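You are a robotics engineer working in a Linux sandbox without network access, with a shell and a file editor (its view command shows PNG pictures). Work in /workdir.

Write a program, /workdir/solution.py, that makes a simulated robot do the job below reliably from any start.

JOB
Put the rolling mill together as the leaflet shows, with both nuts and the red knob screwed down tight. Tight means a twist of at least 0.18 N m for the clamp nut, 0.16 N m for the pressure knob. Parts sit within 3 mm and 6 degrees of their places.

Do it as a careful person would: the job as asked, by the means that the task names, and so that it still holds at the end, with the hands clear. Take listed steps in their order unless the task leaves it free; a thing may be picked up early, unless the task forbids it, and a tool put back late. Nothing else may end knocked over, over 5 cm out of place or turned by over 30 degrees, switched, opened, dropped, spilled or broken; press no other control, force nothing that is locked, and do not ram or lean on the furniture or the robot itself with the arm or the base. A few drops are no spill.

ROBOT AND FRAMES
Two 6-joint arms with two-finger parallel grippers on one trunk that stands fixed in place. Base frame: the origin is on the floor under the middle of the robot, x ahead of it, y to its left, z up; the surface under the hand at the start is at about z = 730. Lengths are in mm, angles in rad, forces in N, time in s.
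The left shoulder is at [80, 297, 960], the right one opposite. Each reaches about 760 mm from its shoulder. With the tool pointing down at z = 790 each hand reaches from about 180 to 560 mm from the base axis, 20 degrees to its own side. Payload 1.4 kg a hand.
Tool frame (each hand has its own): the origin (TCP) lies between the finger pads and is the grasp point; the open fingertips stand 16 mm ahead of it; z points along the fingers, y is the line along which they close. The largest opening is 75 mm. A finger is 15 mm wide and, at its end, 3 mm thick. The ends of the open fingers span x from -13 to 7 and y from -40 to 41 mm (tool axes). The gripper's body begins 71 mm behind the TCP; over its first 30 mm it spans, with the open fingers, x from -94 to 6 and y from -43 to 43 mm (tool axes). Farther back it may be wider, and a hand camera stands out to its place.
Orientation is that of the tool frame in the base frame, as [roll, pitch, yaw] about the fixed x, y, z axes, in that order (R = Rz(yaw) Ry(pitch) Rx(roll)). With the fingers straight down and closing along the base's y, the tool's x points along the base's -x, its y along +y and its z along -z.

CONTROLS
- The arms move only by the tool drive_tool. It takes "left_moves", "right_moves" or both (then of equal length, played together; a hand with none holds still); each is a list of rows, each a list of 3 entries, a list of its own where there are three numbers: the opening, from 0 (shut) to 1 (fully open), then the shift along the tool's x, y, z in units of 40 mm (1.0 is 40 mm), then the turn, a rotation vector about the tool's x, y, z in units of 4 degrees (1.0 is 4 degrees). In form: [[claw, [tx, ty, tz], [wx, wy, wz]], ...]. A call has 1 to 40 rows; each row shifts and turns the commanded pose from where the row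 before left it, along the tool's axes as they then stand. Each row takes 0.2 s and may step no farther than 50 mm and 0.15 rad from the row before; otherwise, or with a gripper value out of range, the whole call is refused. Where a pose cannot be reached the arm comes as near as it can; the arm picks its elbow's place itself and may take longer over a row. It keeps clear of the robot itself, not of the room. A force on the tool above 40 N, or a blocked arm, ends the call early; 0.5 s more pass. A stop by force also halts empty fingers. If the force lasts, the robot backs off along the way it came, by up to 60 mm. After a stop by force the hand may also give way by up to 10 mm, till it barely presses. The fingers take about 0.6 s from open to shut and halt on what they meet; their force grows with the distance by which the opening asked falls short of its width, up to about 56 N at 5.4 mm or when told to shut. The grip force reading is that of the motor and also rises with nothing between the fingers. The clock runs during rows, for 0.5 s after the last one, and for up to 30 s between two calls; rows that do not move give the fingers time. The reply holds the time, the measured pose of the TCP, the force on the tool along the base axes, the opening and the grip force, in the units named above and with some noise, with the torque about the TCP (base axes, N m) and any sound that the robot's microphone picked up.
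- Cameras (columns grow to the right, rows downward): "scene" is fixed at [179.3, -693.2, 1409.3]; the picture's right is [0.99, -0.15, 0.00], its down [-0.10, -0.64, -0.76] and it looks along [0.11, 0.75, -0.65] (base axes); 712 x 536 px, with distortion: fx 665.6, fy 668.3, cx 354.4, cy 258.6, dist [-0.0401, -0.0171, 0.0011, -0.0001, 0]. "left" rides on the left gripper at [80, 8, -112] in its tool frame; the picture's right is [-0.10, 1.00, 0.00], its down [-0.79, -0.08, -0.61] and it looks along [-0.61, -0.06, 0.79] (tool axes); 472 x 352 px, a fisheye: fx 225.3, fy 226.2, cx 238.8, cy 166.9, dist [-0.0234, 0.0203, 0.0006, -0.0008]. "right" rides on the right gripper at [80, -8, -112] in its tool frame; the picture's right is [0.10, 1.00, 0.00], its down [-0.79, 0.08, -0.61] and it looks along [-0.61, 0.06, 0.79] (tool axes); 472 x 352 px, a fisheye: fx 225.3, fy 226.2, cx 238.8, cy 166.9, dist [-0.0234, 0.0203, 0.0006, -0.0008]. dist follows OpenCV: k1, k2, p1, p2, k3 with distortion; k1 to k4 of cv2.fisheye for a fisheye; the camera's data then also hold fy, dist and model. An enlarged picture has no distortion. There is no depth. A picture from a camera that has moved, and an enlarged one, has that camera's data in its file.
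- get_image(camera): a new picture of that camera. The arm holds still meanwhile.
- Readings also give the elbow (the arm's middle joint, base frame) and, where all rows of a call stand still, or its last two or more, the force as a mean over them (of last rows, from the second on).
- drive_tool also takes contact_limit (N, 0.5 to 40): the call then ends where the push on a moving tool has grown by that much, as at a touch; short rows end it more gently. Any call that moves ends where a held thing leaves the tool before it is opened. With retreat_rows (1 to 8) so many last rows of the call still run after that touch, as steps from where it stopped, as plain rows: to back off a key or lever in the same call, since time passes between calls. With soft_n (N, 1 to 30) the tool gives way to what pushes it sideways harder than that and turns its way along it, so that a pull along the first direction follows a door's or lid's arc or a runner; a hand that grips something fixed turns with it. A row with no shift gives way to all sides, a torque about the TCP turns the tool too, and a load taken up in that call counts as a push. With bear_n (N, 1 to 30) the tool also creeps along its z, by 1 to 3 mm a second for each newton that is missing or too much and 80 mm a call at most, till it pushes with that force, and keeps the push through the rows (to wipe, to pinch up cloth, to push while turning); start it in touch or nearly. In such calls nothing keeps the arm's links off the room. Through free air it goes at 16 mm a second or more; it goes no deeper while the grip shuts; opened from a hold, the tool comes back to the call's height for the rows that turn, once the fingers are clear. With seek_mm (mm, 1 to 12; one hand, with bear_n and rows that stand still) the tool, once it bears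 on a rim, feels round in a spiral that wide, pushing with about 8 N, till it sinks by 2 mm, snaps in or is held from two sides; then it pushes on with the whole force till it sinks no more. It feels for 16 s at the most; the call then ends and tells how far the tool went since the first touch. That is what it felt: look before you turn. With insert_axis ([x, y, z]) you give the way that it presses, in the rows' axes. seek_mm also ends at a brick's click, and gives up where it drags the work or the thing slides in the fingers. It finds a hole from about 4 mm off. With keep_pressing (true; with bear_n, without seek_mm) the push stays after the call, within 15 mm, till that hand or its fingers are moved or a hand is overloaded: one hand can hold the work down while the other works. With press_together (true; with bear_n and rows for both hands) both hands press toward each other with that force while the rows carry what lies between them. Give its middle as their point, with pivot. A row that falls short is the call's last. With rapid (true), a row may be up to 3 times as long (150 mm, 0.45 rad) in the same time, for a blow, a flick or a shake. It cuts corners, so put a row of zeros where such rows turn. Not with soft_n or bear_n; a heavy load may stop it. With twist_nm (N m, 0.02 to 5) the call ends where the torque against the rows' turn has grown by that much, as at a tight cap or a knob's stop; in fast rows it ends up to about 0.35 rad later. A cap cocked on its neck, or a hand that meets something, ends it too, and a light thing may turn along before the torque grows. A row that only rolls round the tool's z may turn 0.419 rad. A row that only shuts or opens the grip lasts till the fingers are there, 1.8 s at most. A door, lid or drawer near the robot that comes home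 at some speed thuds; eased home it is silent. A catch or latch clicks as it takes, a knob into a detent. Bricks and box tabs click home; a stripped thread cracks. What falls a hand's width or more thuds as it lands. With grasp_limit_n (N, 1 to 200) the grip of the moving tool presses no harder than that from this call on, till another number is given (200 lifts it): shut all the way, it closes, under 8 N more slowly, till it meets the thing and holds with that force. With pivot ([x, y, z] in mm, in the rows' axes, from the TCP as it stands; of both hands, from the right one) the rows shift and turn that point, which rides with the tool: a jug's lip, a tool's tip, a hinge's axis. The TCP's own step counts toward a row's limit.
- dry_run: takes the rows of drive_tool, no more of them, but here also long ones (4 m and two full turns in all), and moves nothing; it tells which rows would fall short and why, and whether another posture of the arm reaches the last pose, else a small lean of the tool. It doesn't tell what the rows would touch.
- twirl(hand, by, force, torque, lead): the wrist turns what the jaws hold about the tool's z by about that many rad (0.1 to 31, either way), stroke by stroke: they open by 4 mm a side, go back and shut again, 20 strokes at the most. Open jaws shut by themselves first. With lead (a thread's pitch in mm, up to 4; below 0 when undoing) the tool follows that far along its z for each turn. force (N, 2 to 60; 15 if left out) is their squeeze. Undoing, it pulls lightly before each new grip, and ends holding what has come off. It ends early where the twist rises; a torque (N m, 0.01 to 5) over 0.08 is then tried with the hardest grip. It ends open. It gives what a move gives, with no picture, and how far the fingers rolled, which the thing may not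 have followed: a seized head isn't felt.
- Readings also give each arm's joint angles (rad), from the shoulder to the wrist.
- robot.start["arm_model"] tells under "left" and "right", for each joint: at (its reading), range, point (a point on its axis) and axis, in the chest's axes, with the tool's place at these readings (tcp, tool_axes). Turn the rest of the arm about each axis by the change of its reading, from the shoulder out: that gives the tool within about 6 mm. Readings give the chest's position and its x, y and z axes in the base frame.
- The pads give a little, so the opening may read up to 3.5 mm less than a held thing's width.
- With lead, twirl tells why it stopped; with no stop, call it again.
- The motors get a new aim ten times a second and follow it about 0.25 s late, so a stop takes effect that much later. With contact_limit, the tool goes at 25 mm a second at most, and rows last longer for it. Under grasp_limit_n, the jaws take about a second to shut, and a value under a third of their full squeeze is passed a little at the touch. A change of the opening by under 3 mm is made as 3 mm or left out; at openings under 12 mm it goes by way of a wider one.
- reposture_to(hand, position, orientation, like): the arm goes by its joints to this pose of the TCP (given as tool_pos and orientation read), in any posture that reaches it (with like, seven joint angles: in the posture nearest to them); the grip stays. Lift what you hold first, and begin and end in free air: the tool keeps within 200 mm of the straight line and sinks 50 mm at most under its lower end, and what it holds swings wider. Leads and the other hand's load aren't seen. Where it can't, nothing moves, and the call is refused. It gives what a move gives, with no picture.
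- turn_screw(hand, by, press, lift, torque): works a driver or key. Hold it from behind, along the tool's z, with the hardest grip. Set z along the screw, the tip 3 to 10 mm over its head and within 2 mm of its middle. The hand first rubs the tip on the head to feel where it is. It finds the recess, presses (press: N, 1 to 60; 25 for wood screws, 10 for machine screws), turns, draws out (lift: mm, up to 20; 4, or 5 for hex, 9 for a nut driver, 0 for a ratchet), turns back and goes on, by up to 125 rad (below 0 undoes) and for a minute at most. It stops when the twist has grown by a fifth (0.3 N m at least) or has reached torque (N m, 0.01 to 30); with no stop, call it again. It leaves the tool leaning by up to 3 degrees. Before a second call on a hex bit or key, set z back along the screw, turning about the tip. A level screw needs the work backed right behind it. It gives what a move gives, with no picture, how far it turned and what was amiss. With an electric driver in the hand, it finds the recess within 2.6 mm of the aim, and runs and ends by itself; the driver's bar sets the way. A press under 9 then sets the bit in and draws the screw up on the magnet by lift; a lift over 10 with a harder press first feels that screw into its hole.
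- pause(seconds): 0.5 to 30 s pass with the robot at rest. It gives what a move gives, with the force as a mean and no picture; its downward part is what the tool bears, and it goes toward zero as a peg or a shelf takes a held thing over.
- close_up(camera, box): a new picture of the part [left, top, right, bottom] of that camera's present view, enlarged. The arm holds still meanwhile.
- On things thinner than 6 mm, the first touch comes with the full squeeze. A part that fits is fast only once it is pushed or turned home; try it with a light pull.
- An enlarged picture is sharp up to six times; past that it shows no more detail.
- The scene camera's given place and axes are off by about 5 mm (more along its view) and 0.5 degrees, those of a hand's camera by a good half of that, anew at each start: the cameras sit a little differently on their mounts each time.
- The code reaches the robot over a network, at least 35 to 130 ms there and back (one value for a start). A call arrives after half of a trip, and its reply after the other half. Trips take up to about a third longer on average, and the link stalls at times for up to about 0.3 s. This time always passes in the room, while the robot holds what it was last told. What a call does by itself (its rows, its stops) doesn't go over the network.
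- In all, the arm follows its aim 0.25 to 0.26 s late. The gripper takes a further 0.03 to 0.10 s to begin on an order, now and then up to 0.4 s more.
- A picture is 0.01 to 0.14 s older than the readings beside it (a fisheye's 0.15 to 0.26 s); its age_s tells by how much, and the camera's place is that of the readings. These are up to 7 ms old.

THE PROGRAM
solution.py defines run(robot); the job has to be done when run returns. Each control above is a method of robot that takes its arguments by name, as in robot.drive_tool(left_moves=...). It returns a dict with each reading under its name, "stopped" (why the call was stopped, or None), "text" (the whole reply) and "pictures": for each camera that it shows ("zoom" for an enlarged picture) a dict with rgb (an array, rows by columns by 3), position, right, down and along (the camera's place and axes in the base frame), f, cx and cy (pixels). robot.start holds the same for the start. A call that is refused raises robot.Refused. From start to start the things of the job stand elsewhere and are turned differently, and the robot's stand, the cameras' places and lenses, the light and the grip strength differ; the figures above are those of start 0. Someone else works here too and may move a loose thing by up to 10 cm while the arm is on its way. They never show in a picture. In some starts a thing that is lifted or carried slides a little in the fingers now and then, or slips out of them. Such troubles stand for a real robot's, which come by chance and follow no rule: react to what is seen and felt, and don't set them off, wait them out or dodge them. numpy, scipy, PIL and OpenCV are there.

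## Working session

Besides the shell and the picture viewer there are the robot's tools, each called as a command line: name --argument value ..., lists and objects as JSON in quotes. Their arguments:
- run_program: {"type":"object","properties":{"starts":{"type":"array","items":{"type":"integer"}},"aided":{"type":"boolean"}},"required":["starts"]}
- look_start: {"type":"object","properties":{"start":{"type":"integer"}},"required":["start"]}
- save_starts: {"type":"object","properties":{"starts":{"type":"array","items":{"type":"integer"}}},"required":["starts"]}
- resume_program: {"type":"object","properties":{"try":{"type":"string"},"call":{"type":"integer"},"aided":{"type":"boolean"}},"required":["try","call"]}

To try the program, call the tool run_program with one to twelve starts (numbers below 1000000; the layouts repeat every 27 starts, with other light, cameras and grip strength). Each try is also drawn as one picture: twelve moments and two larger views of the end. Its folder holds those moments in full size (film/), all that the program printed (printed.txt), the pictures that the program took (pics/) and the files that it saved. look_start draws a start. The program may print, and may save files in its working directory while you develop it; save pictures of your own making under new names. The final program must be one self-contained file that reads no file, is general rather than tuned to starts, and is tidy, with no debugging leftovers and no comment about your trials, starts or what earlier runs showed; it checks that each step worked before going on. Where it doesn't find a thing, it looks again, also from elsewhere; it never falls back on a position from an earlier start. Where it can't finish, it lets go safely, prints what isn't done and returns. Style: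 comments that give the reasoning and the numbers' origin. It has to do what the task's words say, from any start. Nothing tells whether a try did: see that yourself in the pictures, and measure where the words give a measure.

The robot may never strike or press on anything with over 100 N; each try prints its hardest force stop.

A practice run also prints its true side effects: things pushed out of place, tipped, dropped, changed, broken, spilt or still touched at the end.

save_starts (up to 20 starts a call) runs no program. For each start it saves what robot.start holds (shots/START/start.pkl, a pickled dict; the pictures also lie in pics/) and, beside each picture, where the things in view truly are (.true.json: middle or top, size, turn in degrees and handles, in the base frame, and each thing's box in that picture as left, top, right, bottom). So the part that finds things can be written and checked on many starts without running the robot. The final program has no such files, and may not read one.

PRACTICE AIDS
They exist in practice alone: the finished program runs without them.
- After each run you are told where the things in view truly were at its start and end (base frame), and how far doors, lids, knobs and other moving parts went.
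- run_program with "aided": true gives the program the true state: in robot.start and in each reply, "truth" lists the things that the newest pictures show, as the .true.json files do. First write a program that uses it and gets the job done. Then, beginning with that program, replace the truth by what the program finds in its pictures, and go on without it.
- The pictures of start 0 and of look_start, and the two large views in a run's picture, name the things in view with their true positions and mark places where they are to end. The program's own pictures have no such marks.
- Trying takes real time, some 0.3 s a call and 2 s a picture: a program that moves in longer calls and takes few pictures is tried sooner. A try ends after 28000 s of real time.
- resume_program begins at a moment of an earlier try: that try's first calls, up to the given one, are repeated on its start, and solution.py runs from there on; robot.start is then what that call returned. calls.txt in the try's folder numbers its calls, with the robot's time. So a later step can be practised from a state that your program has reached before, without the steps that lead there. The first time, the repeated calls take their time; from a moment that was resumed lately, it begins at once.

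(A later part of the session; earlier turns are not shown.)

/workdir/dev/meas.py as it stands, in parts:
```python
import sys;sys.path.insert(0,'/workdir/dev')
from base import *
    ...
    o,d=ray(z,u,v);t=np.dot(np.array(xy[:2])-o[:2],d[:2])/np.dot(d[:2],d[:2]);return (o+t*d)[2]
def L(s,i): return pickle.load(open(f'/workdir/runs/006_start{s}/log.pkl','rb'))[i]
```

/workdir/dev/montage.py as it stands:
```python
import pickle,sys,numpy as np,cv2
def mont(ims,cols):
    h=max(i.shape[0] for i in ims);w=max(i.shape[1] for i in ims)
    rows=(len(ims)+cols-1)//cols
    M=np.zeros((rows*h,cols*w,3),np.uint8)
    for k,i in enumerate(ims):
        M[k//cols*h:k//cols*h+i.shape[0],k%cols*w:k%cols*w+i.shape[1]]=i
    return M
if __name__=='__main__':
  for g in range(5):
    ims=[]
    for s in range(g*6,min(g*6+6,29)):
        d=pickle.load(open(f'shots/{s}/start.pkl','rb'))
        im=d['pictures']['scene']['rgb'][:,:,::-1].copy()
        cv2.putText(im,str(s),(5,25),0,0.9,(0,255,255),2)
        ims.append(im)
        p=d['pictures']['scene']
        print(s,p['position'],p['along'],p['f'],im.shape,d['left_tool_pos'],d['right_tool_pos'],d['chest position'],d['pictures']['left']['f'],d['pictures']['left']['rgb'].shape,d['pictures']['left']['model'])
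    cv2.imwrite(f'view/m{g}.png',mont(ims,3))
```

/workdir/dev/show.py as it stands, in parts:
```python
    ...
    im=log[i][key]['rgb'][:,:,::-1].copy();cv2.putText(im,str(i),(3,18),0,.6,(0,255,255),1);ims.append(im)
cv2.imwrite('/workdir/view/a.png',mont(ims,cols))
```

```bash
mkdir -p /workdir/src; cd /workdir; cat > src/a_geom.py <<'E'
import itertools
import math

import cv2
import numpy as np
from scipy.spatial import ConvexHull, cKDTree

# ----------------------------------------------------------------------------------------------
# Rigid motions.  A pose is a 4x4 matrix in mm; rot_x, rot_y and rot_z take degrees.
# ----------------------------------------------------------------------------------------------

X, Y, Z = np.eye(3)
norm = np.linalg.norm


def unit(v):
    return np.asarray(v, float) / norm(v)


def rot(vector):
    """Rotation matrix of a rotation vector (rad)."""
    return cv2.Rodrigues(np.asarray(vector, float))[0]


def rotvec(R):
    """Rotation vector of a rotation matrix; exact also for very small turns."""
    w = np.array([R[2, 1] - R[1, 2], R[0, 2] - R[2, 0], R[1, 0] - R[0, 1]]) / 2
    s, c = norm(w), (R[0, 0] + R[1, 1] + R[2, 2] - 1) / 2
    if c < -0.99:
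        return cv2.Rodrigues(np.ascontiguousarray(R[:3, :3]))[0].ravel()
    return w * (math.atan2(s, c) / s) if s > 1e-12 else w


def rot_x(deg):
    return rot(X * math.radians(deg))


def rot_y(deg):
    return rot(Y * math.radians(deg))


def rot_z(deg):
    return rot(Z * math.radians(deg))


def swing(a, b):
    """The least rotation that takes direction a to direction b."""
    a, b = unit(a), unit(b)
    w = np.cross(a, b)
    if norm(w) < 1e-9:
        return np.eye(3) if a @ b > 0 else rot(math.pi * unit(np.cross(a, [0.36, 0.48, 0.8])))
    return rot(unit(w) * math.atan2(norm(w), a @ b))


def pose(R=None, p=None):
    T = np.eye(4)
    if R is not None:
        T[:3, :3] = R
    if p is not None:
        T[:3, 3] = p
    return T


def inv(T):
    return pose(T[:3, :3].T, -T[:3, :3].T @ T[:3, 3])


def apply(T, points):
    return np.asarray(points) @ T[:3, :3].T + T[:3, 3]


def shifted(T, by):
    return pose(T[:3, :3], T[:3, 3] + by)


def turned(T, R, about):
    return pose(R @ T[:3, :3], about + R @ (T[:3, 3] - about))


def gap(A, B):
    """Distance (mm) and angle (degrees) between two poses."""
    return norm(A[:3, 3] - B[:3, 3]), math.degrees(norm(rotvec(A[:3, :3].T @ B[:3, :3])))


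def between(A, B, s):
    return pose(A[:3, :3] @ rot(s * rotvec(A[:3, :3].T @ B[:3, :3])), A[:3, 3] + s * (B[:3, 3] - A[:3, 3]))


# ----------------------------------------------------------------------------------------------
# Shapes: unions of convex pieces, with the edges that a camera can see on them.
# ----------------------------------------------------------------------------------------------

def box(x0, x1, y0, y1, z0, z1):
    return np.array(list(itertools.product((x0, x1), (y0, y1), (z0, z1))), float)


def lathe(profile, axis=2, at=(0, 0, 0), sides=24):
    """Convex body of revolution about y or z from (radius, place along the axis) pairs."""
    a = np.arange(sides) * 2 * np.pi / sides
    rings = np.vstack([np.c_[r * np.cos(a), r * np.sin(a), np.full(sides, h)] for r, h in profile])
    return (rings[:, [0, 2, 1]] if axis == 1 else rings) + at


def prism(outline, y0, y1):
    """Convex outline in the x-z plane, drawn out along y."""
    return np.array([(x, y, z) for x, z in outline for y in (y0, y1)], float)


def walls(x0, x1, y0, y1, z0, z1, thick):
    return [box(x0, x0 + thick, y0, y1, z0, z1), box(x1 - thick, x1, y0, y1, z0, z1),
            box(x0 + thick, x1 - thick, y0, y0 + thick, z0, z1), box(x0 + thick, x1 - thick, y1 - thick, y1, z0, z1)]


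def circle(radius, centre, normal):
    """A line drawn on a face (the rim of a hole): its points and the face's normal."""
    return lathe([(radius, 0)]) @ swing(Z, normal).T + centre, np.asarray(normal, float)


class Shape:
    def __init__(self, pieces, lines=(), step=1.5):
        self.pieces, planes, edges = [], [], []
        for points in pieces:
            hull = ConvexHull(points)
            eq = hull.equations
            self.pieces.append(points[hull.vertices])
            planes.append(eq[np.unique(np.round(eq, 5) + 0.0, axis=0, return_index=True)[1]])
            for i, (corners, others) in enumerate(zip(hull.simplices, hull.neighbors)):
                for k, j in enumerate(others):
                    if i < j and eq[i, :3] @ eq[j, :3] < 0.9999:
                        edges.append((points[corners[k - 1]], points[corners[k - 2]], eq[i, :3], eq[j, :3]))
        self.first = np.cumsum([0] + [len(p) for p in planes[:-1]])
        self.planes = np.vstack(planes).astype(np.float32)
        self.corners = np.vstack(self.pieces)
        self.hull = self.corners[ConvexHull(self.corners).vertices]
        self.low, self.high = self.corners.min(0), self.corners.max(0)
        self.middle = (self.low + self.high) / 2
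        self.radius = norm(self.hull - self.middle, axis=1).max()
        edges += [(a, b, n, n) for loop, n in lines for a, b in zip(loop, np.roll(loop, 1, 0))]
        self._sample_edges(edges, step)

    def _sample_edges(self, edges, step):
        rows = []
        for a, b, n1, n2 in edges:
            length = norm(b - a)
            n = max(1, round(length / step))
            rows += [np.r_[a + (b - a) * (i + 0.5) / n, (b - a) / length, n1, n2, length / n] for i in range(n)]
        rows = np.array(rows)
        point, along, n1, n2 = rows[:, :3], rows[:, 3:6], rows[:, 6:9], rows[:, 9:12]
        # Where pieces join, an edge may be buried or lie in a flat face: see how much of a small
        # ring round it is inside the body.  Half means flat, all means buried.
        a = (np.arange(24) + 0.5) * np.pi / 12
        side = np.cross(along, n1)
        filled = np.mean([self.distance(point + 0.1 * (np.cos(t) * n1 + np.sin(t) * side)) < 1e-3 for t in a], 0)
        bend = (n1 * n2).sum(1)
        drawn, rounded = bend > 0.9999, (bend > 0.93) & (bend <= 0.9999)
        keep = np.where(drawn | rounded, filled < 0.55, (abs(filled - 0.5) > 0.05) & (filled < 0.9))
        keep &= ~rounded | (self.distance(point + 0.1 * (n1 + n2)) > 0.05)
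        self.point, self.along, self.n1, self.n2 = point[keep], along[keep], n1[keep], n2[keep]
        self.length, self.rounded = rows[keep, 12], rounded[keep]

    def distance(self, points):
        """Signed distance to the body; a little too small off its edges and corners."""
        d = self.planes[:, :3] @ np.asarray(points, np.float32).T + self.planes[:, 3:]
        return np.maximum.reduceat(d, self.first).min(0)

    def hides(self, eye, points, slack=0.03):
        """Which of the points the body hides from the eye (both in the body's frame)."""
        ray = points - eye
        t = np.clip(ray @ (self.middle - eye) / (ray * ray).sum(1), 0, 1)
        near = np.flatnonzero(norm(eye + ray * t[:, None] - self.middle, axis=1) < self.radius)
        hidden = np.zeros(len(points), bool)
        if len(near):
            height = (self.planes[:, :3] @ eye + self.planes[:, 3] + slack).astype(np.float32)[:, None]
            rate = self.planes[:, :3] @ ray[near].T.astype(np.float32) + np.float32(1e-9)
            with np.errstate(divide='ignore', invalid='ignore'):
                t = -height / rate
            enter = np.maximum.reduceat(np.where(rate < 0, t, 0), self.first)
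            leave = np.minimum.reduceat(np.where(rate > 0, t, 1), self.first)
            hidden[near] = (enter < np.minimum(leave, 1)).any(0)
        return hidden

    def seen_edges(self, eye, limit=400):
        """Edge samples that the eye sees, and whether each lies on an outline."""
        sight = eye - self.point
        f1, f2 = (self.n1 * sight).sum(1) > 0, (self.n2 * sight).sum(1) > 0
        index = np.flatnonzero(np.where(self.rounded, f1 != f2, f1 | f2))
        if len(index) > 2 * limit:
            index = index[np.linspace(0, len(index) - 1, 2 * limit).astype(int)]
        index = index[~self.hides(eye, self.point[index])]
        return index, f1[index] != f2[index]
E
cat > src/b_view.py <<'E'


# ----------------------------------------------------------------------------------------------
# Pictures, and fitting a shape's edges to them.
# ----------------------------------------------------------------------------------------------

def camera_pose(picture):
    u, _, vt = np.linalg.svd(np.array([picture['right'], picture['down'], picture['along']]).T)
    return pose(u @ vt, picture['position'])


class View:
    """An enlarged (so undistorted) picture, where it was taken from, and what blocks its sight."""

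    def __init__(self, picture, T=None):
        self.rgb = picture['rgb']
        self.T = camera_pose(picture) if T is None else T
        self.f, self.centre = picture['f'], np.array([picture['cx'], picture['cy']])
        self.size = np.array(self.rgb.shape[1::-1])
        self.blockers = []
        self._slopes = None

    @property
    def slopes(self):
        """Gradients of the three colours, on a log scale so that dark and bright parts count alike."""
        if self._slopes is None:
            smooth = np.log(cv2.GaussianBlur(self.rgb.astype(np.float32), (0, 0), 0.9) + 30)
            self._slopes = [cv2.Sobel(smooth, cv2.CV_32F, *d, scale=0.125) for d in ((1, 0), (0, 1))]
        return self._slopes

    def project(self, points):
        x = (points - self.T[:3, 3]) @ self.T[:3, :3]
        return self.f * x[..., :2] / np.maximum(x[..., 2:], 1e-3) + self.centre

    def ray(self, pixel):
        d = (np.asarray(pixel, float) - self.centre) / self.f
        return np.concatenate([d, np.ones(d.shape[:-1] + (1,))], -1) @ self.T[:3, :3].T

    def on_level(self, pixel, z):
        d = self.ray(pixel)
        return self.T[:3, 3] + d * (z - self.T[2, 3]) / d[..., 2:]

    def scale(self, point):
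        """Pixels per mm at a point."""
        return self.f / max((point - self.T[:3, 3]) @ self.T[:3, 2], 1.0)

    def shows(self, points, border=3, blockers=None):
        pixel = self.project(points)
        ok = ((pixel > border) & (pixel < self.size - 1 - border)).all(1)
        for shape, T in self.blockers if blockers is None else blockers:
            back = inv(T)
            if ok.any():
                ok[ok] = ~shape.hides(apply(back, self.T[:3, 3]), apply(back, points[ok]))
        return ok

    def edges(self, shape, T, limit=400):
        """The shape's edge samples in sight: index, outline flag, pixel, unit normal, length in pixels."""
        index, outline = shape.seen_edges(apply(inv(T), self.T[:3, 3]), limit)
        points = apply(T, shape.point[index])
        pixel = self.project(points)
        way = self.project(points + 0.1 * shape.along[index] @ T[:3, :3].T) - pixel
        stretch = norm(way, axis=1) + 1e-9
        ok = self.shows(points) & (stretch > 0.02 * self.scale(T[:3, 3]))
        normal = np.c_[-way[:, 1], way[:, 0]] / stretch[:, None]
        return index[ok], outline[ok], pixel[ok], normal[ok], (10 * stretch * shape.length[index])[ok]

    def profile(self, pixel, normal, offsets):
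        """Strength of edges that run square to each normal, at the given offsets along it."""
        at = (pixel[:, None] + normal[:, None] * offsets[None, :, None]).astype(np.float32)
        gx, gy = (cv2.remap(g, at[..., 0], at[..., 1], cv2.INTER_LINEAR) for g in self.slopes)
        nx, ny = normal[:, 0, None, None], normal[:, 1, None, None]
        across, along = ((gx * nx + gy * ny) ** 2).mean(2), ((gy * nx - gx * ny) ** 2).mean(2)
        return np.sqrt(np.maximum(across - 3 * along, 0))

    def peaks(self, pixel, normal, reach, count=4):
        """Offsets and weights of the strongest edges within reach of each sample."""
        step = 0.7 if reach < 8 else 1.0
        offsets = np.arange(-math.ceil(reach / step) - 1, math.ceil(reach / step) + 2) * step
        g = self.profile(pixel, normal, offsets)
        left, mid, right = g[:, :-2], g[:, 1:-1], g[:, 2:]
        height = np.where((mid > left) & (mid >= right), mid, 0)
        place = offsets[1:-1] + step * np.clip(0.5 * (left - right) / np.minimum(left - 2 * mid + right, -1e-9), -1, 1)
        best = np.argsort(-height, axis=1)[:, :count]
        return np.take_along_axis(place, best, 1), edge_weight(np.take_along_axis(height, best, 1))


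def edge_weight(slope):
    """0 for grain (slopes under about 0.005 a pixel), 1 for a clear edge."""
    return slope ** 2 / (slope ** 2 + 0.012 ** 2)


def stiffness(mm, degrees, axes=np.eye(3)):
    """Inverse covariance of a pose (shift, then turn) that is known this well along these axes."""
    both = np.kron(np.eye(2), axes)
    return both @ np.diag(1 / np.r_[np.ones(3) * mm, np.ones(3) * np.radians(degrees)] ** 2) @ both.T


def offset(T, reference):
    return np.r_[T[:3, 3] - reference[:3, 3], rotvec(T[:3, :3] @ reference[:3, :3].T)]


def nudged(T, step):
    return pose(rot(step[3:]) @ T[:3, :3], T[:3, 3] + step[:3])


def edge_terms(view, local, T, pixel, normal):
    """How far the samples lie along their normals from where they were, and that offset's Jacobian."""
    arm = local @ T[:3, :3].T
    x = (arm + T[:3, 3] - view.T[:3, 3]) @ view.T[:3, :3]
    flat = x[:, :2] / x[:, 2:]
    moved = ((view.f * flat + view.centre - pixel) * normal).sum(1)
    pull = (view.f / x[:, 2:] * np.c_[normal, -(normal * flat).sum(1)]) @ view.T[:3, :3].T
    return moved, np.c_[pull, np.cross(arm, pull)]


def fit(shape, T, views, prior, reaches=(2.0, 1.0, 0.5), expected=None, limit=400):
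    """Pose at which the shape's edges lie on the pictures' edges, and its inverse covariance.

    Each round looks for edges within a reach (mm) of the projected ones and solves with weights that
    fade with distance.  The prior ties the pose to the expected one where the pictures say little."""
    expected = T if expected is None else expected
    information = prior
    for reach in reaches:
        found = []
        for view in views:
            index, _, pixel, normal, length = view.edges(shape, T, limit)
            if len(index) > 4:
                pixels = max(2.5, reach * view.scale(T[:3, 3]))
                # Neighbouring samples share their errors, so about 12 pixels of edge count as one measure.
                found.append((view, shape.point[index], pixel, normal, np.minimum(length / 12, 1), pixels,
                              *view.peaks(pixel, normal, pixels)))
        for width in (0.7, 0.5, 0.35, 0.25):
            information, pull = prior.copy(), -prior @ offset(T, expected)
            for view, local, pixel, normal, share, pixels, place, weight in found:
                moved, J = edge_terms(view, local, T, pixel, normal)
                miss = place - moved[:, None]
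                sigma = max(0.8, width * pixels)
                like = weight * np.exp(-0.5 * (miss / sigma) ** 2)
                pick = like.argmax(1)[:, None]
                w = share * np.take_along_axis(like, pick, 1)[:, 0] / sigma ** 2
                information = information + (J.T * w) @ J
                pull += (J.T * w) @ np.take_along_axis(miss, pick, 1)[:, 0]
            T = nudged(T, np.linalg.solve(information, pull))
    return T, information


def edge_match(shape, T, view, slack=0.25):
    """Share of the shape's edge length in sight that has an edge within slack (mm), and that length in mm."""
    index, outline, pixel, normal, length = view.edges(shape, T)
    if len(index) < 5:
        return 0.0, 0.0
    scale = view.scale(T[:3, 3])
    sigma = max(0.9, slack * scale)
    place, weight = view.peaks(pixel, normal, 2 * sigma)
    like = (weight * np.exp(-0.5 * (place / sigma) ** 2)).max(1)
    return np.average(like, weights=length * np.where(outline, 1, 0.6)), length.sum() / scale


def slide_into_place(shape, T, view, reach, rolls=(0,), count=1):
    """The best poses that differ from T by a turn of the camera: up to reach mm across the picture."""
    scale = view.scale(T[:3, 3])
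    cell = max(1.5, reach * scale / 25)
    n = math.ceil(reach * scale / cell)
    maps = direction_maps(view, cell)
    eye, results = view.T[:3, 3], []
    for roll in rolls:
        rolled = turned(T, rot(unit(T[:3, 3] - eye) * math.radians(roll)), eye)
        _, outline, pixel, normal, length = view.edges(shape, rolled, 250)
        if len(pixel) > 4:
            score = sweep(maps, pixel / cell, normal, length * np.where(outline, 1, 0.6), n)
            tops = np.argwhere(score == cv2.dilate(score, np.ones((3, 3))))
            results += [(score[i, j], rolled, np.array([j - n, i - n]) * cell) for i, j in tops]
    results.sort(key=lambda r: -r[0])
    middle = view.project(T[:3, 3])
    return [turned(R, swing(view.ray(middle), view.ray(middle + d)), eye) for _, R, d in results[:count]]


DIRECTIONS = 12


def direction_maps(view, cell):
    """For each of 12 edge directions, how surely such an edge is near; one value per cell of pixels."""
    gx, gy = view.slopes
    xx, yy, xy = (cv2.blur((a * b).mean(2), (3, 3)) for a, b in ((gx, gx), (gy, gy), (gx, gy)))
    strength = np.sqrt(np.hypot(xx - yy, 2 * xy))
    angle = np.arctan2(2 * xy, xx - yy) / 2
    # Thin the edges to their crests, or a strong one would count as several pixels wide.
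    u, v = np.meshgrid(np.arange(view.size[0], dtype=np.float32), np.arange(view.size[1], dtype=np.float32))
    c, s = np.cos(angle), np.sin(angle)
    crest = np.maximum(*(cv2.remap(strength, u + k * c, v + k * s, cv2.INTER_LINEAR) for k in (-1, 1))) <= strength
    weight = edge_weight(strength) * crest
    shrink = np.array([[1 / cell, 0, 0], [0, 1 / cell, 0]])
    size = tuple(int(n / cell) + 1 for n in view.size)
    spread = np.ones((2 * round(cell / 2) + 1,) * 2)
    maps = []
    for k in range(DIRECTIONS):
        fits = weight * np.maximum(np.cos(2 * (angle - k * np.pi / DIRECTIONS)), 0) ** 4
        small = cv2.warpAffine(cv2.dilate(fits.astype(np.float32), spread), shrink, size)
        maps.append(np.maximum(small, 0.6 * cv2.dilate(small, np.ones((3, 3)))))
    return np.array(maps)


def sweep(maps, cells, normal, weight, n):
    """Mean of the direction maps under a set of edge samples, for all shifts of up to n cells."""
    k = np.round(np.arctan2(normal[:, 1], normal[:, 0]) * DIRECTIONS / np.pi).astype(int) % DIRECTIONS
    u, v = np.round(cells).astype(int).T
    padded = np.pad(maps, ((0, 0), (n + 1, n + 1), (n + 1, n + 1)))
    windows = np.lib.stride_tricks.sliding_window_view(padded, (2 * n + 1, 2 * n + 1), (1, 2))
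    return np.tensordot((weight / weight.sum()).astype(np.float32), windows[k, v + 1, u + 1], 1)
E
cat > dev/shapefit.py <<'E'
import sys,pickle,time
exec(open('/workdir/src/a_geom.py').read());exec(open('/workdir/src/b_view.py').read())
sys.path.insert(0,'/workdir/dev')
from montage import mont
np.set_printoptions(precision=2,suppress=True,linewidth=160)
S=(-1,1)
def frame(p):
    P=[np.vstack([box(p['bx0'],p['bx1'],p['by0'],p['by1'],p['bz0'],p['bz']-p['bc']),box(p['bx0']+p['bc'],p['bx1']-p['bc'],p['by0']+p['bc'],p['by1']-p['bc'],p['bz0'],p['bz'])])]
    for sy in S:
        P.append(box(-p['px0'],p['px0'],sy*p['py0'],sy*p['py1'],p['bz'],p['sill']))
        for sx in S:
            P.append(np.vstack([box(p['px0'],p['px1'],p['py0'],p['py1'],p['bz'],p['top']-p['ch']),box(p['px0']+p['cw'],p['px1']-p['cw'],p['py0']+p['cw'],p['py1']-p['cw'],p['bz'],p['top'])])*[sx,sy,1])
        P.append(lathe([(p['sr'],p['top']),(p['sr'],p['st']-1.2),(p['sr']-1,p['st'])],at=(-sy*p['sx'],sy*p['sy'],0)))
    P+=walls(p['kx']-p['kw'],p['kx']+p['kw'],-p['kw'],p['kw'],p['bz'],p['kz'],p['kt'])
    P+=walls(-p['rx'],p['rx'],p['ry0'],p['ry1'],p['bz'],p['rz'],p['rt'])
    lab=np.array([[p['lx0'],p['ly0'],p['bz']],[p['lx1'],p['ly0'],p['bz']],[p['lx1'],p['ly1'],p['bz']],[p['lx0'],p['ly1'],p['bz']]])
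    return Shape(P,[(lab,Z)],step=2.5)
FP=dict(bx0=-70,bx1=48,by0=-91,by1=60,bz0=0,bz=12,bc=1.3,px0=12.5,px1=28.5,py0=34.5,py1=52.5,sill=36,top=118,ch=4,cw=2.5,sr=3,st=144,sx=21.5,sy=44,kx=-49.5,kw=11.5,kz=26,kt=4.5,rx=30.3,ry0=-90,ry1=-52.5,rz=19,rt=3.3,lx0=-62.4,lx1=-48.4,ly0=-74.7,ly1=-34.8)
def draw(view,shape,T,im=None,col=(0,0,255),k=1):
    if im is None: im=cv2.resize(view.rgb[:,:,::-1],None,fx=k,fy=k,interpolation=cv2.INTER_CUBIC)
    _,_,px,n,l=view.edges(shape,T,3000)
    for (u,v) in (px+.5)*k-.5: cv2.circle(im,(int(u*16),int(v*16)),10,col,-1,cv2.LINE_AA,4)
    return im
def shapefit(make,p,obs,rounds=(1.5,1,.6,.4,.3),fixed=(),sig=1.0,prior=None):
    p=dict(p);keys=[k for k in p if k not in fixed];p0=dict(p)
    for reach in rounds:
        sh=make(p);key=lambda s:np.c_[s.point,10*(s.n1+s.n2)]
        D=[]
        for k in keys:
            s2=make({**p,k:p[k]+.05});d,j=cKDTree(key(s2)).query(key(sh))
            dv=s2.point[j]-sh.point;dv-=sh.along*(dv*sh.along).sum(1)[:,None];dv[(d>1.6)|(norm(dv,axis=1)>.16)]=0;D.append(dv/.05)
        D=np.array(D);n=len(keys);H=np.eye(n)/sig**2;g=np.array([p0[k]-p[k] for k in keys])/sig**2
        for o in obs:
            v=o['v'];pr=stiffness(12,3) if prior is None else prior
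            o['T'],_=fit(sh,o['T'],[v],pr,(reach,reach/2),expected=o['T0'],limit=1500);T=o['T']
            idx,_,px,nr,ln=v.edges(sh,T,1500);pix=max(2.5,reach*v.scale(T[:3,3]))
            pl,w=v.peaks(px,nr,pix);s=max(1,.5*pix);like=w*np.exp(-.5*(pl/s)**2);b=like.argmax(1);ar=np.arange(len(b))
            miss=pl[ar,b];w=like[ar,b]*np.minimum(ln/12,1)
            _,J=edge_terms(v,sh.point[idx],T,px,nr)
            Jp=np.einsum('knc,nc->nk',D[:,idx],J[:,:3]@T[:3,:3])
            A=(J.T*w)@J+pr;B=(J.T*w)@Jp;a=(J.T*w)@miss-pr@offset(T,o['T0'])
            H+=(Jp.T*w)@Jp-B.T@np.linalg.solve(A,B);g+=(Jp.T*w)@miss-B.T@np.linalg.solve(A,a)
        d=np.linalg.solve(H,g)
        for k,x in zip(keys,d):p[k]+=x
    sd=np.sqrt(np.diag(np.linalg.inv(H)));sh=make(p)
    print(' '.join(f'{k}={p[k]:.2f}'+(f'(±{s:.2f})' if s>.1 else '') for k,s in zip(keys,sd)))
    for o in obs: o['T'],_=fit(sh,o['T'],[o['v']],stiffness(12,3) if prior is None else prior,(.4,.3),expected=o['T0'],limit=1500)
    print('match',np.array([edge_match(sh,o['T'],o['v'])[0] for o in obs]))
    return p,sh
LOGS={s:pickle.load(open(f'/workdir/runs/006_start{s}/log.pkl','rb')) for s in (0,15,9,23,18)}
if __name__=='__main__':
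    t=time.time();sh=frame(FP);print(time.time()-t,len(sh.point),len(sh.planes))
    obs=[]
    for s,L in LOGS.items():
        T0=pose(p=L[16]['t']['centre']+[3,11,-58])
        for l in L[16:]:
            v=View(l['zoom']);t=time.time()
            T=slide_into_place(sh,T0,v,20)[0];t1=time.time();T,_=fit(sh,T,[v],stiffness(12,2),expected=T0)
            obs.append(dict(v=v,T=T,T0=T0,s=s))
        print(s,offset(T,T0),edge_match(sh,T,v),t1-t,time.time()-t1)
    p,sh=shapefit(frame,FP,obs,fixed=('bz0',))
    for o in obs[::5]: print(o['s'],offset(o['T'],o['T0'])*[1,1,1,57,57,57])
    pickle.dump((p,[(o['s'],o['T'],o['T0']) for o in obs]),open('/workdir/dev/framefit.pkl','wb'))
    cv2.imwrite('/workdir/view/a.png',mont([draw(o['v'],sh,o['T'],k=1.3) for o in (obs[10],obs[15])],2))
E
python3 dev/shapefit.py
```

```text
0.12084794044494629 2786 210
0 [-7.56 -4.09 13.94 -0.01 -0.   -0.  ] (np.float64(0.41164627308636353), np.float64(1039.7052886233066)) 0.08036422729492188 0.011915922164916992
15 [-9.54 -6.59 11.67 -0.01 -0.01  0.  ] (np.float64(0.3505872186112597), np.float64(1152.0417835437588)) 0.08777594566345215 0.013470649719238281
9 [-0.23  1.06  3.68 -0.   -0.01  0.01] (np.float64(0.5053379091291905), np.float64(856.3899081670368)) 0.08199739456176758 0.011801719665527344
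23 [-10.67  -4.43  -0.    -0.01   0.01   0.  ] (np.float64(0.4072520378106918), np.float64(1000.1189598190907)) 0.07460927963256836 0.01192164421081543
18 [ 2.97  7.76  5.5   0.   -0.01  0.01] (np.float64(0.4786331380855316), np.float64(1303.9989368023992)) 0.08631730079650879 0.014629364013671875
bx0=-69.82(±0.13) bx1=48.94 by0=-91.18(±0.17) by1=59.44(±0.11) bz=12.49 bc=0.64 px0=13.49 px1=28.74 py0=35.14 py1=52.69 sill=39.06 top=120.40(±0.23) ch=2.71 cw=1.74 sr=2.95 st=146.19(±0.28) sx=21.14 sy=43.92 kx=-49.07 kw=11.31 kz=28.16 kt=3.92 rx=30.36 ry0=-90.55(±0.17) ry1=-53.02(±0.10) rz=20.32 rt=2.95 lx0=-62.06(±0.12) lx1=-48.03 ly0=-74.83(±0.15) ly1=-34.79
match [0.67 0.72 0.6  0.63 0.62 0.6  0.65 0.61 0.55 0.62 0.73 0.74 0.71 0.74 0.72 0.67 0.8  0.72 0.69 0.66 0.71 0.71 0.73 0.72 0.71]
0 [-5.22  5.32  5.08 -0.26  0.05 -0.15]
15 [ -9.98 -10.15  15.3   -0.65  -0.31   0.03]
9 [-0.15  1.21  0.13  0.09 -0.35  0.37]
23 [-10.5   -4.04  -0.05  -0.49   0.22  -0.04]
18 [ 2.57  8.13  6.25  0.27 -0.55  0.35]
```

View /workdir/view/a.png

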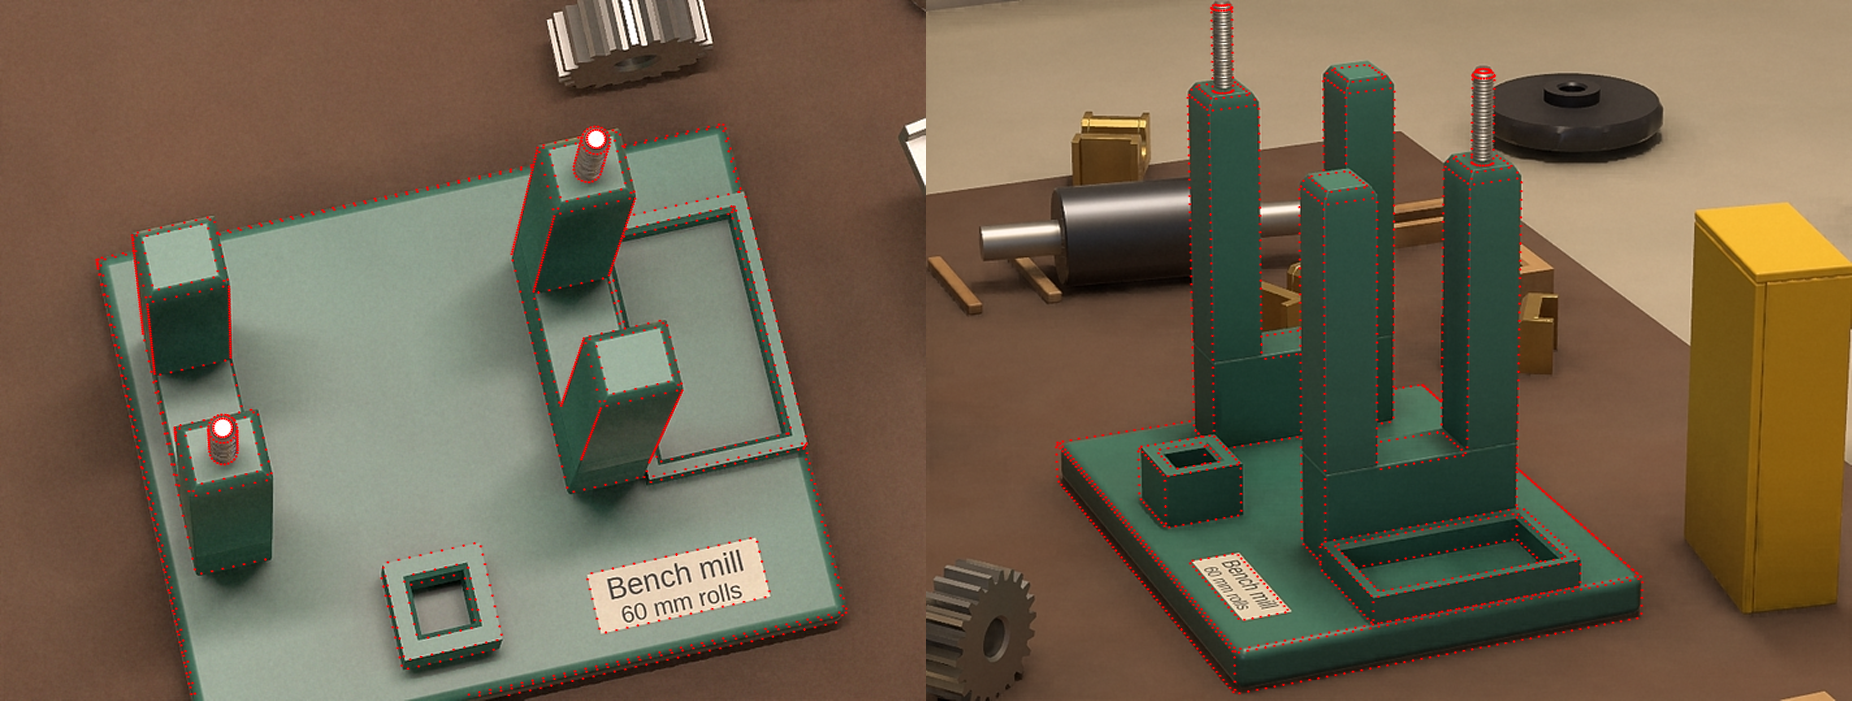

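```bash
cd /workdir; cat > dev/partfit.py <<'E'
from shapefit import *
def block(H):
  def make(p):
    top=H/2;c=top-p['d'];r=p['r'];w=p['w']
    prof=[(r*np.sin(a),c-r*np.cos(a)) for a in np.radians([0,18,36,54,72,90])]+[(r,top-p['ch']),(r+p['cw'],top)]
    P=[box(-w,w,-p['t'],p['t'],-top,c-r)]
    for sx in S:
        P+=[prism([(sx*a[0],a[1]),(sx*b[0],b[1]),(sx*w,a[1]),(sx*w,b[1])],-p['t'],p['t']) for a,b in zip(prof,prof[1:])]
        P+=[box(sx*w,sx*p['W'],sy*p['e'],sy*p['t'],-top,top) for sy in S]
    return Shape(P,step=1.2)
  return make
BP=dict(d=6,r=6.3,w=13,t=12,ch=2,cw=2,W=18,e=9.3)
def shaftend(p,s):
    return [lathe([(p['r1'],s*p['b']),(p['r1'],s*p['s'])],1),lathe([(p['r2'],s*p['s']),(p['r2'],s*(p['L']-p['tl'])),(p['r3'],s*p['L'])],1)]
def body(p): return lathe([(p['R']-p['c'],-p['b']),(p['R'],p['c']-p['b']),(p['R'],p['b']-p['c']),(p['R']-p['c'],p['b'])],1)
def plain(p): return Shape([body(p)]+shaftend(p,1)+shaftend(p,-1),step=2)
def dark(p): return Shape([body(p),lathe([(p['r1'],p['b']),(p['r1'],p['S'])],1)]+shaftend(p,-1),step=2)
RP=dict(R=17,c=.8,b=30,r1=6,r2=5,r3=3.8,s=57,L=80,tl=2.5)
def yoke(p):
    P=[box(-p['w'],p['w'],-p['L0'],p['L0'],p['u'],13)]
    for s in S:P+=[box(-p['W'],p['W'],s*p['L0'],s*p['L'],-13,p['ft']),box(-p['w'],p['w'],s*p['f'],s*p['L0'],-13,p['u'])]
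    return Shape(P,step=2)
YP=dict(w=13,W=18,L0=53.7,L=56.5,u=-1,f=35,ft=13)
def bridge(p):
    L=[circle(p['r0'],(0,0,5),Z)]+[circle(p['r1'],(-s*p['hx'],s*p['hy'],5),Z) for s in S]
    return Shape([box(-p['w'],p['w'],-p['L'],p['L'],-5,5)],L,step=2)
BRP=dict(w=29,L=53,r0=6,r1=4.3,hx=21,hy=44)
def guard(p):
    t=p['t'];w=p['w'];d=p['d'];h=p['h']
    return Shape([box(-w,w,-d,d,h-p['tt'],h),box(-w,w,-d,t-d,-h,h-p['tt'])]+[box(s*w,s*(w-t),t-d,d,-h,h-p['tt']) for s in S],step=2.5)
GP=dict(t=2.5,tt=2.5,w=26,d=14,h=50.5)
def rest(p):
    P=[box(-p['w'],p['w'],-p['L'],p['L'],p['z0'],p['z1']),np.vstack([box(-p['k'],p['k'],-p['k'],p['k'],-31.5+1.5,p['z0']),box(1-p['k'],p['k']-1,1-p['k'],p['k']-1,-31.5,p['z0'])])]
    return Shape(P+[box(-p['w'],p['w'],s*p['L'],s*(p['L']-p['t']),p['z1'],p['h']) for s in S],step=2)
FRP=dict(w=17,L=28,z0=22.5,z1=26.5,h=31.5,k=6.3,t=2.5)
def nut(p):
    return Shape([lathe([(p['R']-p['c'],p['z']),(p['R'],p['z']+p['c']),(p['R'],7.5-p['c']),(p['R']-p['c'],7.5)]),lathe([(p['r'],-7.5),(p['r'],p['z'])])],[circle(p['h'],(0,0,s*7.5),s*Z) for s in S],step=1.2)
NP=dict(R=11.8,c=1.2,z=-3.5,r=8,h=3.4)
def wheel(p):
    return Shape([lathe([(p['R']-p['c'],-p['t']),(p['R'],p['c2']-p['t']),(p['R'],p['t']-p['c2']),(p['R']-p['c'],p['t'])],1,sides=36)]+[lathe([(p['r'],s*p['t']),(p['r'],s*p['H'])],1) for s in S],[circle(p['h'],(0,s*p['H'],0),s*Y) for s in S],step=2)
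WP=dict(R=35.5,c=1.5,c2=1.5,t=5,r=10.5,H=10,h=5.7)
def gear(N):
  def make(p):
    P=[lathe([(p['r'],-p['t']),(p['r'],p['t'])],1,sides=N)]
    P+=[prism([(p['r']-.5,s*p['w0']) for s in S]+[(p['R'],s*p['w1']) for s in S],-p['t'],p['t'])@rot_y(360*k/N).T for k in range(N)]
    return Shape(P,[circle(p['h'],(0,s*p['t'],0),s*Y) for s in S],step=2)
  return make
GEP=dict(r=13.7,R=16.5,t=7,w0=1.7,w1=.7,h=5.5)
def knob(p):
    return Shape([lathe([(p['R']-p['c0'],p['z3']),(p['R'],p['z3']+p['c0']),(p['R'],p['z4']-p['c1']),(p['R']-p['c2'],p['z4'])],sides=8),lathe([(p['r2'],p['z2']),(p['r2'],p['z3'])]),lathe([(p['r1'],p['z1']),(p['r1'],p['z2'])]),lathe([(p['r0']-1.2,-26.5),(p['r0'],-25.3),(p['r0'],p['z1'])])],step=1.5)
KP=dict(R=17.5,c0=1.5,c1=2,c2=2,z4=26.5,z3=12.5,r2=6,z2=-11,r1=8.5,z1=-15,r0=4.8)
FT={s:(T,T0) for s,T,T0 in pickle.load(open('/workdir/dev/framefit.pkl','rb'))[1][::5]}
def get(name,sh,cands,skip=()):
    obs=[]
    for s,L in LOGS.items():
        for i,l in enumerate(L):
            t=l['t']
            if name in t['name'] and (s,i) not in skip:
                v=View(l['zoom']);v.T=FT[s][1]@inv(FT[s][0])@v.T;v.blockers=[(FR,FT[s][1])];best=None
                for T0 in cands(t):
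                    for T in slide_into_place(sh,T0,v,4,count=2):
                        T,_=fit(sh,T,[v],stiffness(3,3),expected=T0);m=edge_match(sh,T,v)[0]
                        if best is None or m>best[0]:best=(m,T,T0)
                if best: obs.append(dict(v=v,T=best[1],T0=best[2],id=(s,i)))
    return obs
def crops(obs,sh,n=4,W=470):
    out=[]
    for o in obs[:n]:
        v=o['v'];c=v.project(apply(o['T'],sh.middle));r=sh.radius*v.scale(o['T'][:3,3])*1.02;k=W/2/r
        M=np.array([[k,0,W/2-c[0]*k],[0,k,W/2-c[1]*k]]);im=cv2.warpAffine(v.rgb[:,:,::-1],M,(W,W),flags=cv2.INTER_CUBIC)
        for u in (v.edges(sh,o['T'],3000)[2]-c)*k+W/2: cv2.circle(im,(int(u[0]*16),int(u[1]*16)),12,(255,0,255),-1,cv2.LINE_AA,4)
        out.append(im)
    return out
p=pickle.load(open('/workdir/dev/framefit.pkl','rb'))[0];FR=frame(p)
up=lambda t:[pose(rot_z(t['yaw']+90),t['centre'])] if t['tilt']==0 else []
def anyp(Rs): return lambda t:[pose(rot_z(t['yaw']+90)@R,t['centre']) for R in Rs(t)]
JOBS={'short':(block(19),BP,up,[(23,1)]),'tall':(block(34),BP,up,[(23,2)]),'plain':(plain,RP,up,[(23,4)]),
 'dimpled':(dark,{**RP,'S':58},lambda t:[T@pose(p=[0,11,0]) for T in up(t)],[(18,5)]),'yoke':(yoke,YP,lambda t:[pose(rot_z(t['yaw']+90)@rot_x(s*t['tilt']),t['centre']) for s in S],[]),'bridge':(bridge,BRP,up,[]),
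 'guard':(guard,GP,lambda t:up(t) or [pose(rot_z(t['yaw']+a)@rot_x(b),t['centre']) for a in (0,90,180,270) for b in(90,-90)],[]),'feed':(rest,FRP,lambda t:[T@pose(rot_z(90)) for T in up(t)],[]),
 'nut':(nut,NP,lambda t:up(t) or [pose(rot_z(a)@rot_x(t['tilt']),t['centre']) for a in range(0,360,90)],[]),
 'wheel':(wheel,WP,lambda t:[pose(rot_z(a)@rot_x(t['tilt']),t['centre']) for a in range(0,360,90)],[]),
 'steel':(gear(20),GEP,lambda t:[pose(rot_z(t['yaw']+90)@rot_x(t['tilt'])@rot_y(a),t['centre']) for a in range(0,18,3)],[]),
 'knob':(knob,KP,lambda t:[pose(rot_z(a)@rot_x(t['tilt'])@rot_z(b),t['centre']) for a in range(0,360,15) for b in (0,22)],[])}
if __name__=='__main__':
  ims=[]
  for name in sys.argv[2:]:
    make,P,c,skip=JOBS[name];obs=get(name,make(P),c,skip);print(name,[o['id'] for o in obs])
    p,sh=shapefit(make,P,obs,prior=stiffness(3,3),sig=2);p,sh=shapefit(make,p,obs,prior=stiffness(3,3),rounds=(.8,.5,.3));ims+=crops(obs[1:],sh,int(sys.argv[1]),400)
  cv2.imwrite('/workdir/view/a.png',mont(ims,4))
E
cd dev; python3 - <<'E'
from shapefit import *
p,Ts=pickle.load(open('framefit.pkl','rb'));obs=[];k=0
for s,L in LOGS.items():
    for l in L[16:]:
        obs.append(dict(v=View(l['zoom']),T=Ts[k][1],T0=Ts[k][2],s=s));k+=1
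p.update(bz=12,sill=38.5,top=120,st=146,kz=28,rz=20,ch=4,cw=2)
for it in range(2): p,sh=shapefit(frame,p,obs,fixed=('bz0','bz'),rounds=(.8,.6,.4,.3))
pickle.dump((p,[(o['s'],o['T'],o['T0']) for o in obs]),open('/workdir/dev/framefit.pkl','wb'))
E
python3 partfit.py 2 short tall plain dimpled yoke bridge
```

```text
bx0=-69.39(±0.11) bx1=49.00 by0=-91.07(±0.14) by1=59.19 bc=0.08 px0=13.48 px1=28.71 py0=35.05 py1=52.54 sill=39.61 top=121.07(±0.17) ch=2.74 cw=1.73 sr=2.94 st=146.81(±0.22) sx=21.12 sy=43.79 kx=-48.70 kw=11.24 kz=28.10 kt=3.85 rx=30.57 ry0=-90.29(±0.14) ry1=-52.97 rz=20.12 rt=2.89 lx0=-61.62 lx1=-47.58 ly0=-74.58(±0.12) ly1=-34.63
match [0.72 0.75 0.76 0.72 0.71 0.65 0.71 0.7  0.62 0.7  0.83 0.78 0.84 0.84 0.8  0.67 0.8  0.78 0.68 0.72 0.8  0.8  0.81 0.81 0.8 ]
bx0=-69.66(±0.11) bx1=49.22 by0=-91.50(±0.14) by1=59.49 bc=0.02 px0=13.55 px1=28.84 py0=35.21 py1=52.76 sill=39.92 top=121.80(±0.17) ch=2.22 cw=1.74 sr=2.94 st=147.64(±0.22) sx=21.21 sy=43.98 kx=-48.92 kw=11.29 kz=28.32 kt=3.87 rx=30.71 ry0=-90.71(±0.14) ry1=-53.28 rz=20.34 rt=2.90 lx0=-61.86 lx1=-47.77 ly0=-74.86(±0.12) ly1=-34.76
match [0.73 0.74 0.75 0.7  0.7  0.65 0.7  0.69 0.62 0.7  0.82 0.78 0.83 0.84 0.82 0.7  0.8  0.78 0.68 0.71 0.81 0.81 0.81 0.8  0.81]
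short [(0, 0), (0, 1), (15, 0), (15, 1), (9, 0), (9, 1), (23, 0), (18, 0), (18, 1)]
d=7.17(±0.17) r=6.28 w=13.03 t=12.04 ch=2.02 cw=1.95 W=17.95 e=9.31
match [0.27 0.3  0.48 0.51 0.62 0.6  0.42 0.73 0.44]
d=7.60(±0.17) r=6.27 w=12.99 t=12.06 ch=2.05 cw=1.95 W=17.92 e=9.32
match [0.26 0.3  0.48 0.51 0.62 0.62 0.42 0.75 0.44]
tall [(0, 3), (15, 2), (15, 3), (9, 3), (23, 3), (18, 2), (18, 3)]
d=6.92(±0.19) r=6.24 w=13.03 t=12.01 ch=2.09 cw=1.88 W=17.82 e=9.41
match [0.37 0.37 0.41 0.63 0.53 0.55 0.76]
d=6.95(±0.19) r=6.24 w=13.03 t=12.01 ch=2.09 cw=1.88 W=17.82 e=9.41
match [0.37 0.37 0.41 0.64 0.54 0.55 0.76]
plain [(0, 4), (15, 4), (9, 4), (18, 4)]
R=16.87 c=0.11(±0.10) b=29.89(±0.12) r1=5.60 r2=4.95 r3=3.17(±0.24) s=56.32(±0.35) L=79.61(±0.24) tl=2.54(±0.26)
match [0.23 0.22 0.32 0.46]
R=16.84 c=0.04 b=29.88(±0.11) r1=5.54 r2=4.93 r3=3.11(±0.25) s=56.19(±0.34) L=79.53(±0.24) tl=2.50(±0.25)
match [0.25 0.23 0.31 0.47]
dimpled [(0, 5), (15, 5), (9, 5), (23, 5)]
R=17.27 c=0.25 b=30.43 r1=6.10 r2=4.71 r3=4.13(±0.27) s=57.62(±0.20) L=80.12(±0.23) tl=2.09(±1.53) S=57.66(±0.21)
match [0.27 0.73 0.53 0.41]
R=17.27 c=0.10 b=30.38 r1=6.10 r2=4.69 r3=4.18(±0.25) s=57.65(±0.20) L=80.13(±0.20) tl=1.98(±0.93) S=57.62(±0.21)
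match [0.28 0.74 0.53 0.41]
yoke [(0, 6), (15, 6), (9, 6), (23, 6), (18, 6)]
w=13.20 W=18.28 L0=53.58 L=56.10 u=-0.93(±0.17) f=35.03(±0.25) ft=13.10(±0.11)
match [0.43 0.58 0.57 0.48 0.48]
w=13.19 W=18.45 L0=53.56 L=56.08 u=-0.93(±0.17) f=35.07(±0.25) ft=13.12(±0.11)
match [0.43 0.58 0.57 0.48 0.48]
bridge [(0, 7), (15, 7), (9, 7), (23, 7), (18, 7)]
w=28.82 L=52.58(±0.12) r0=5.70(±0.11) r1=4.14 hx=21.25(±0.13) hy=43.63(±0.20)
match [0.52 0.58 0.48 0.45 0.46]
w=28.74 L=52.44(±0.12) r0=5.54 r1=3.97 hx=21.39(±0.12) hy=43.41(±0.20)
match [0.52 0.59 0.49 0.45 0.47]
```

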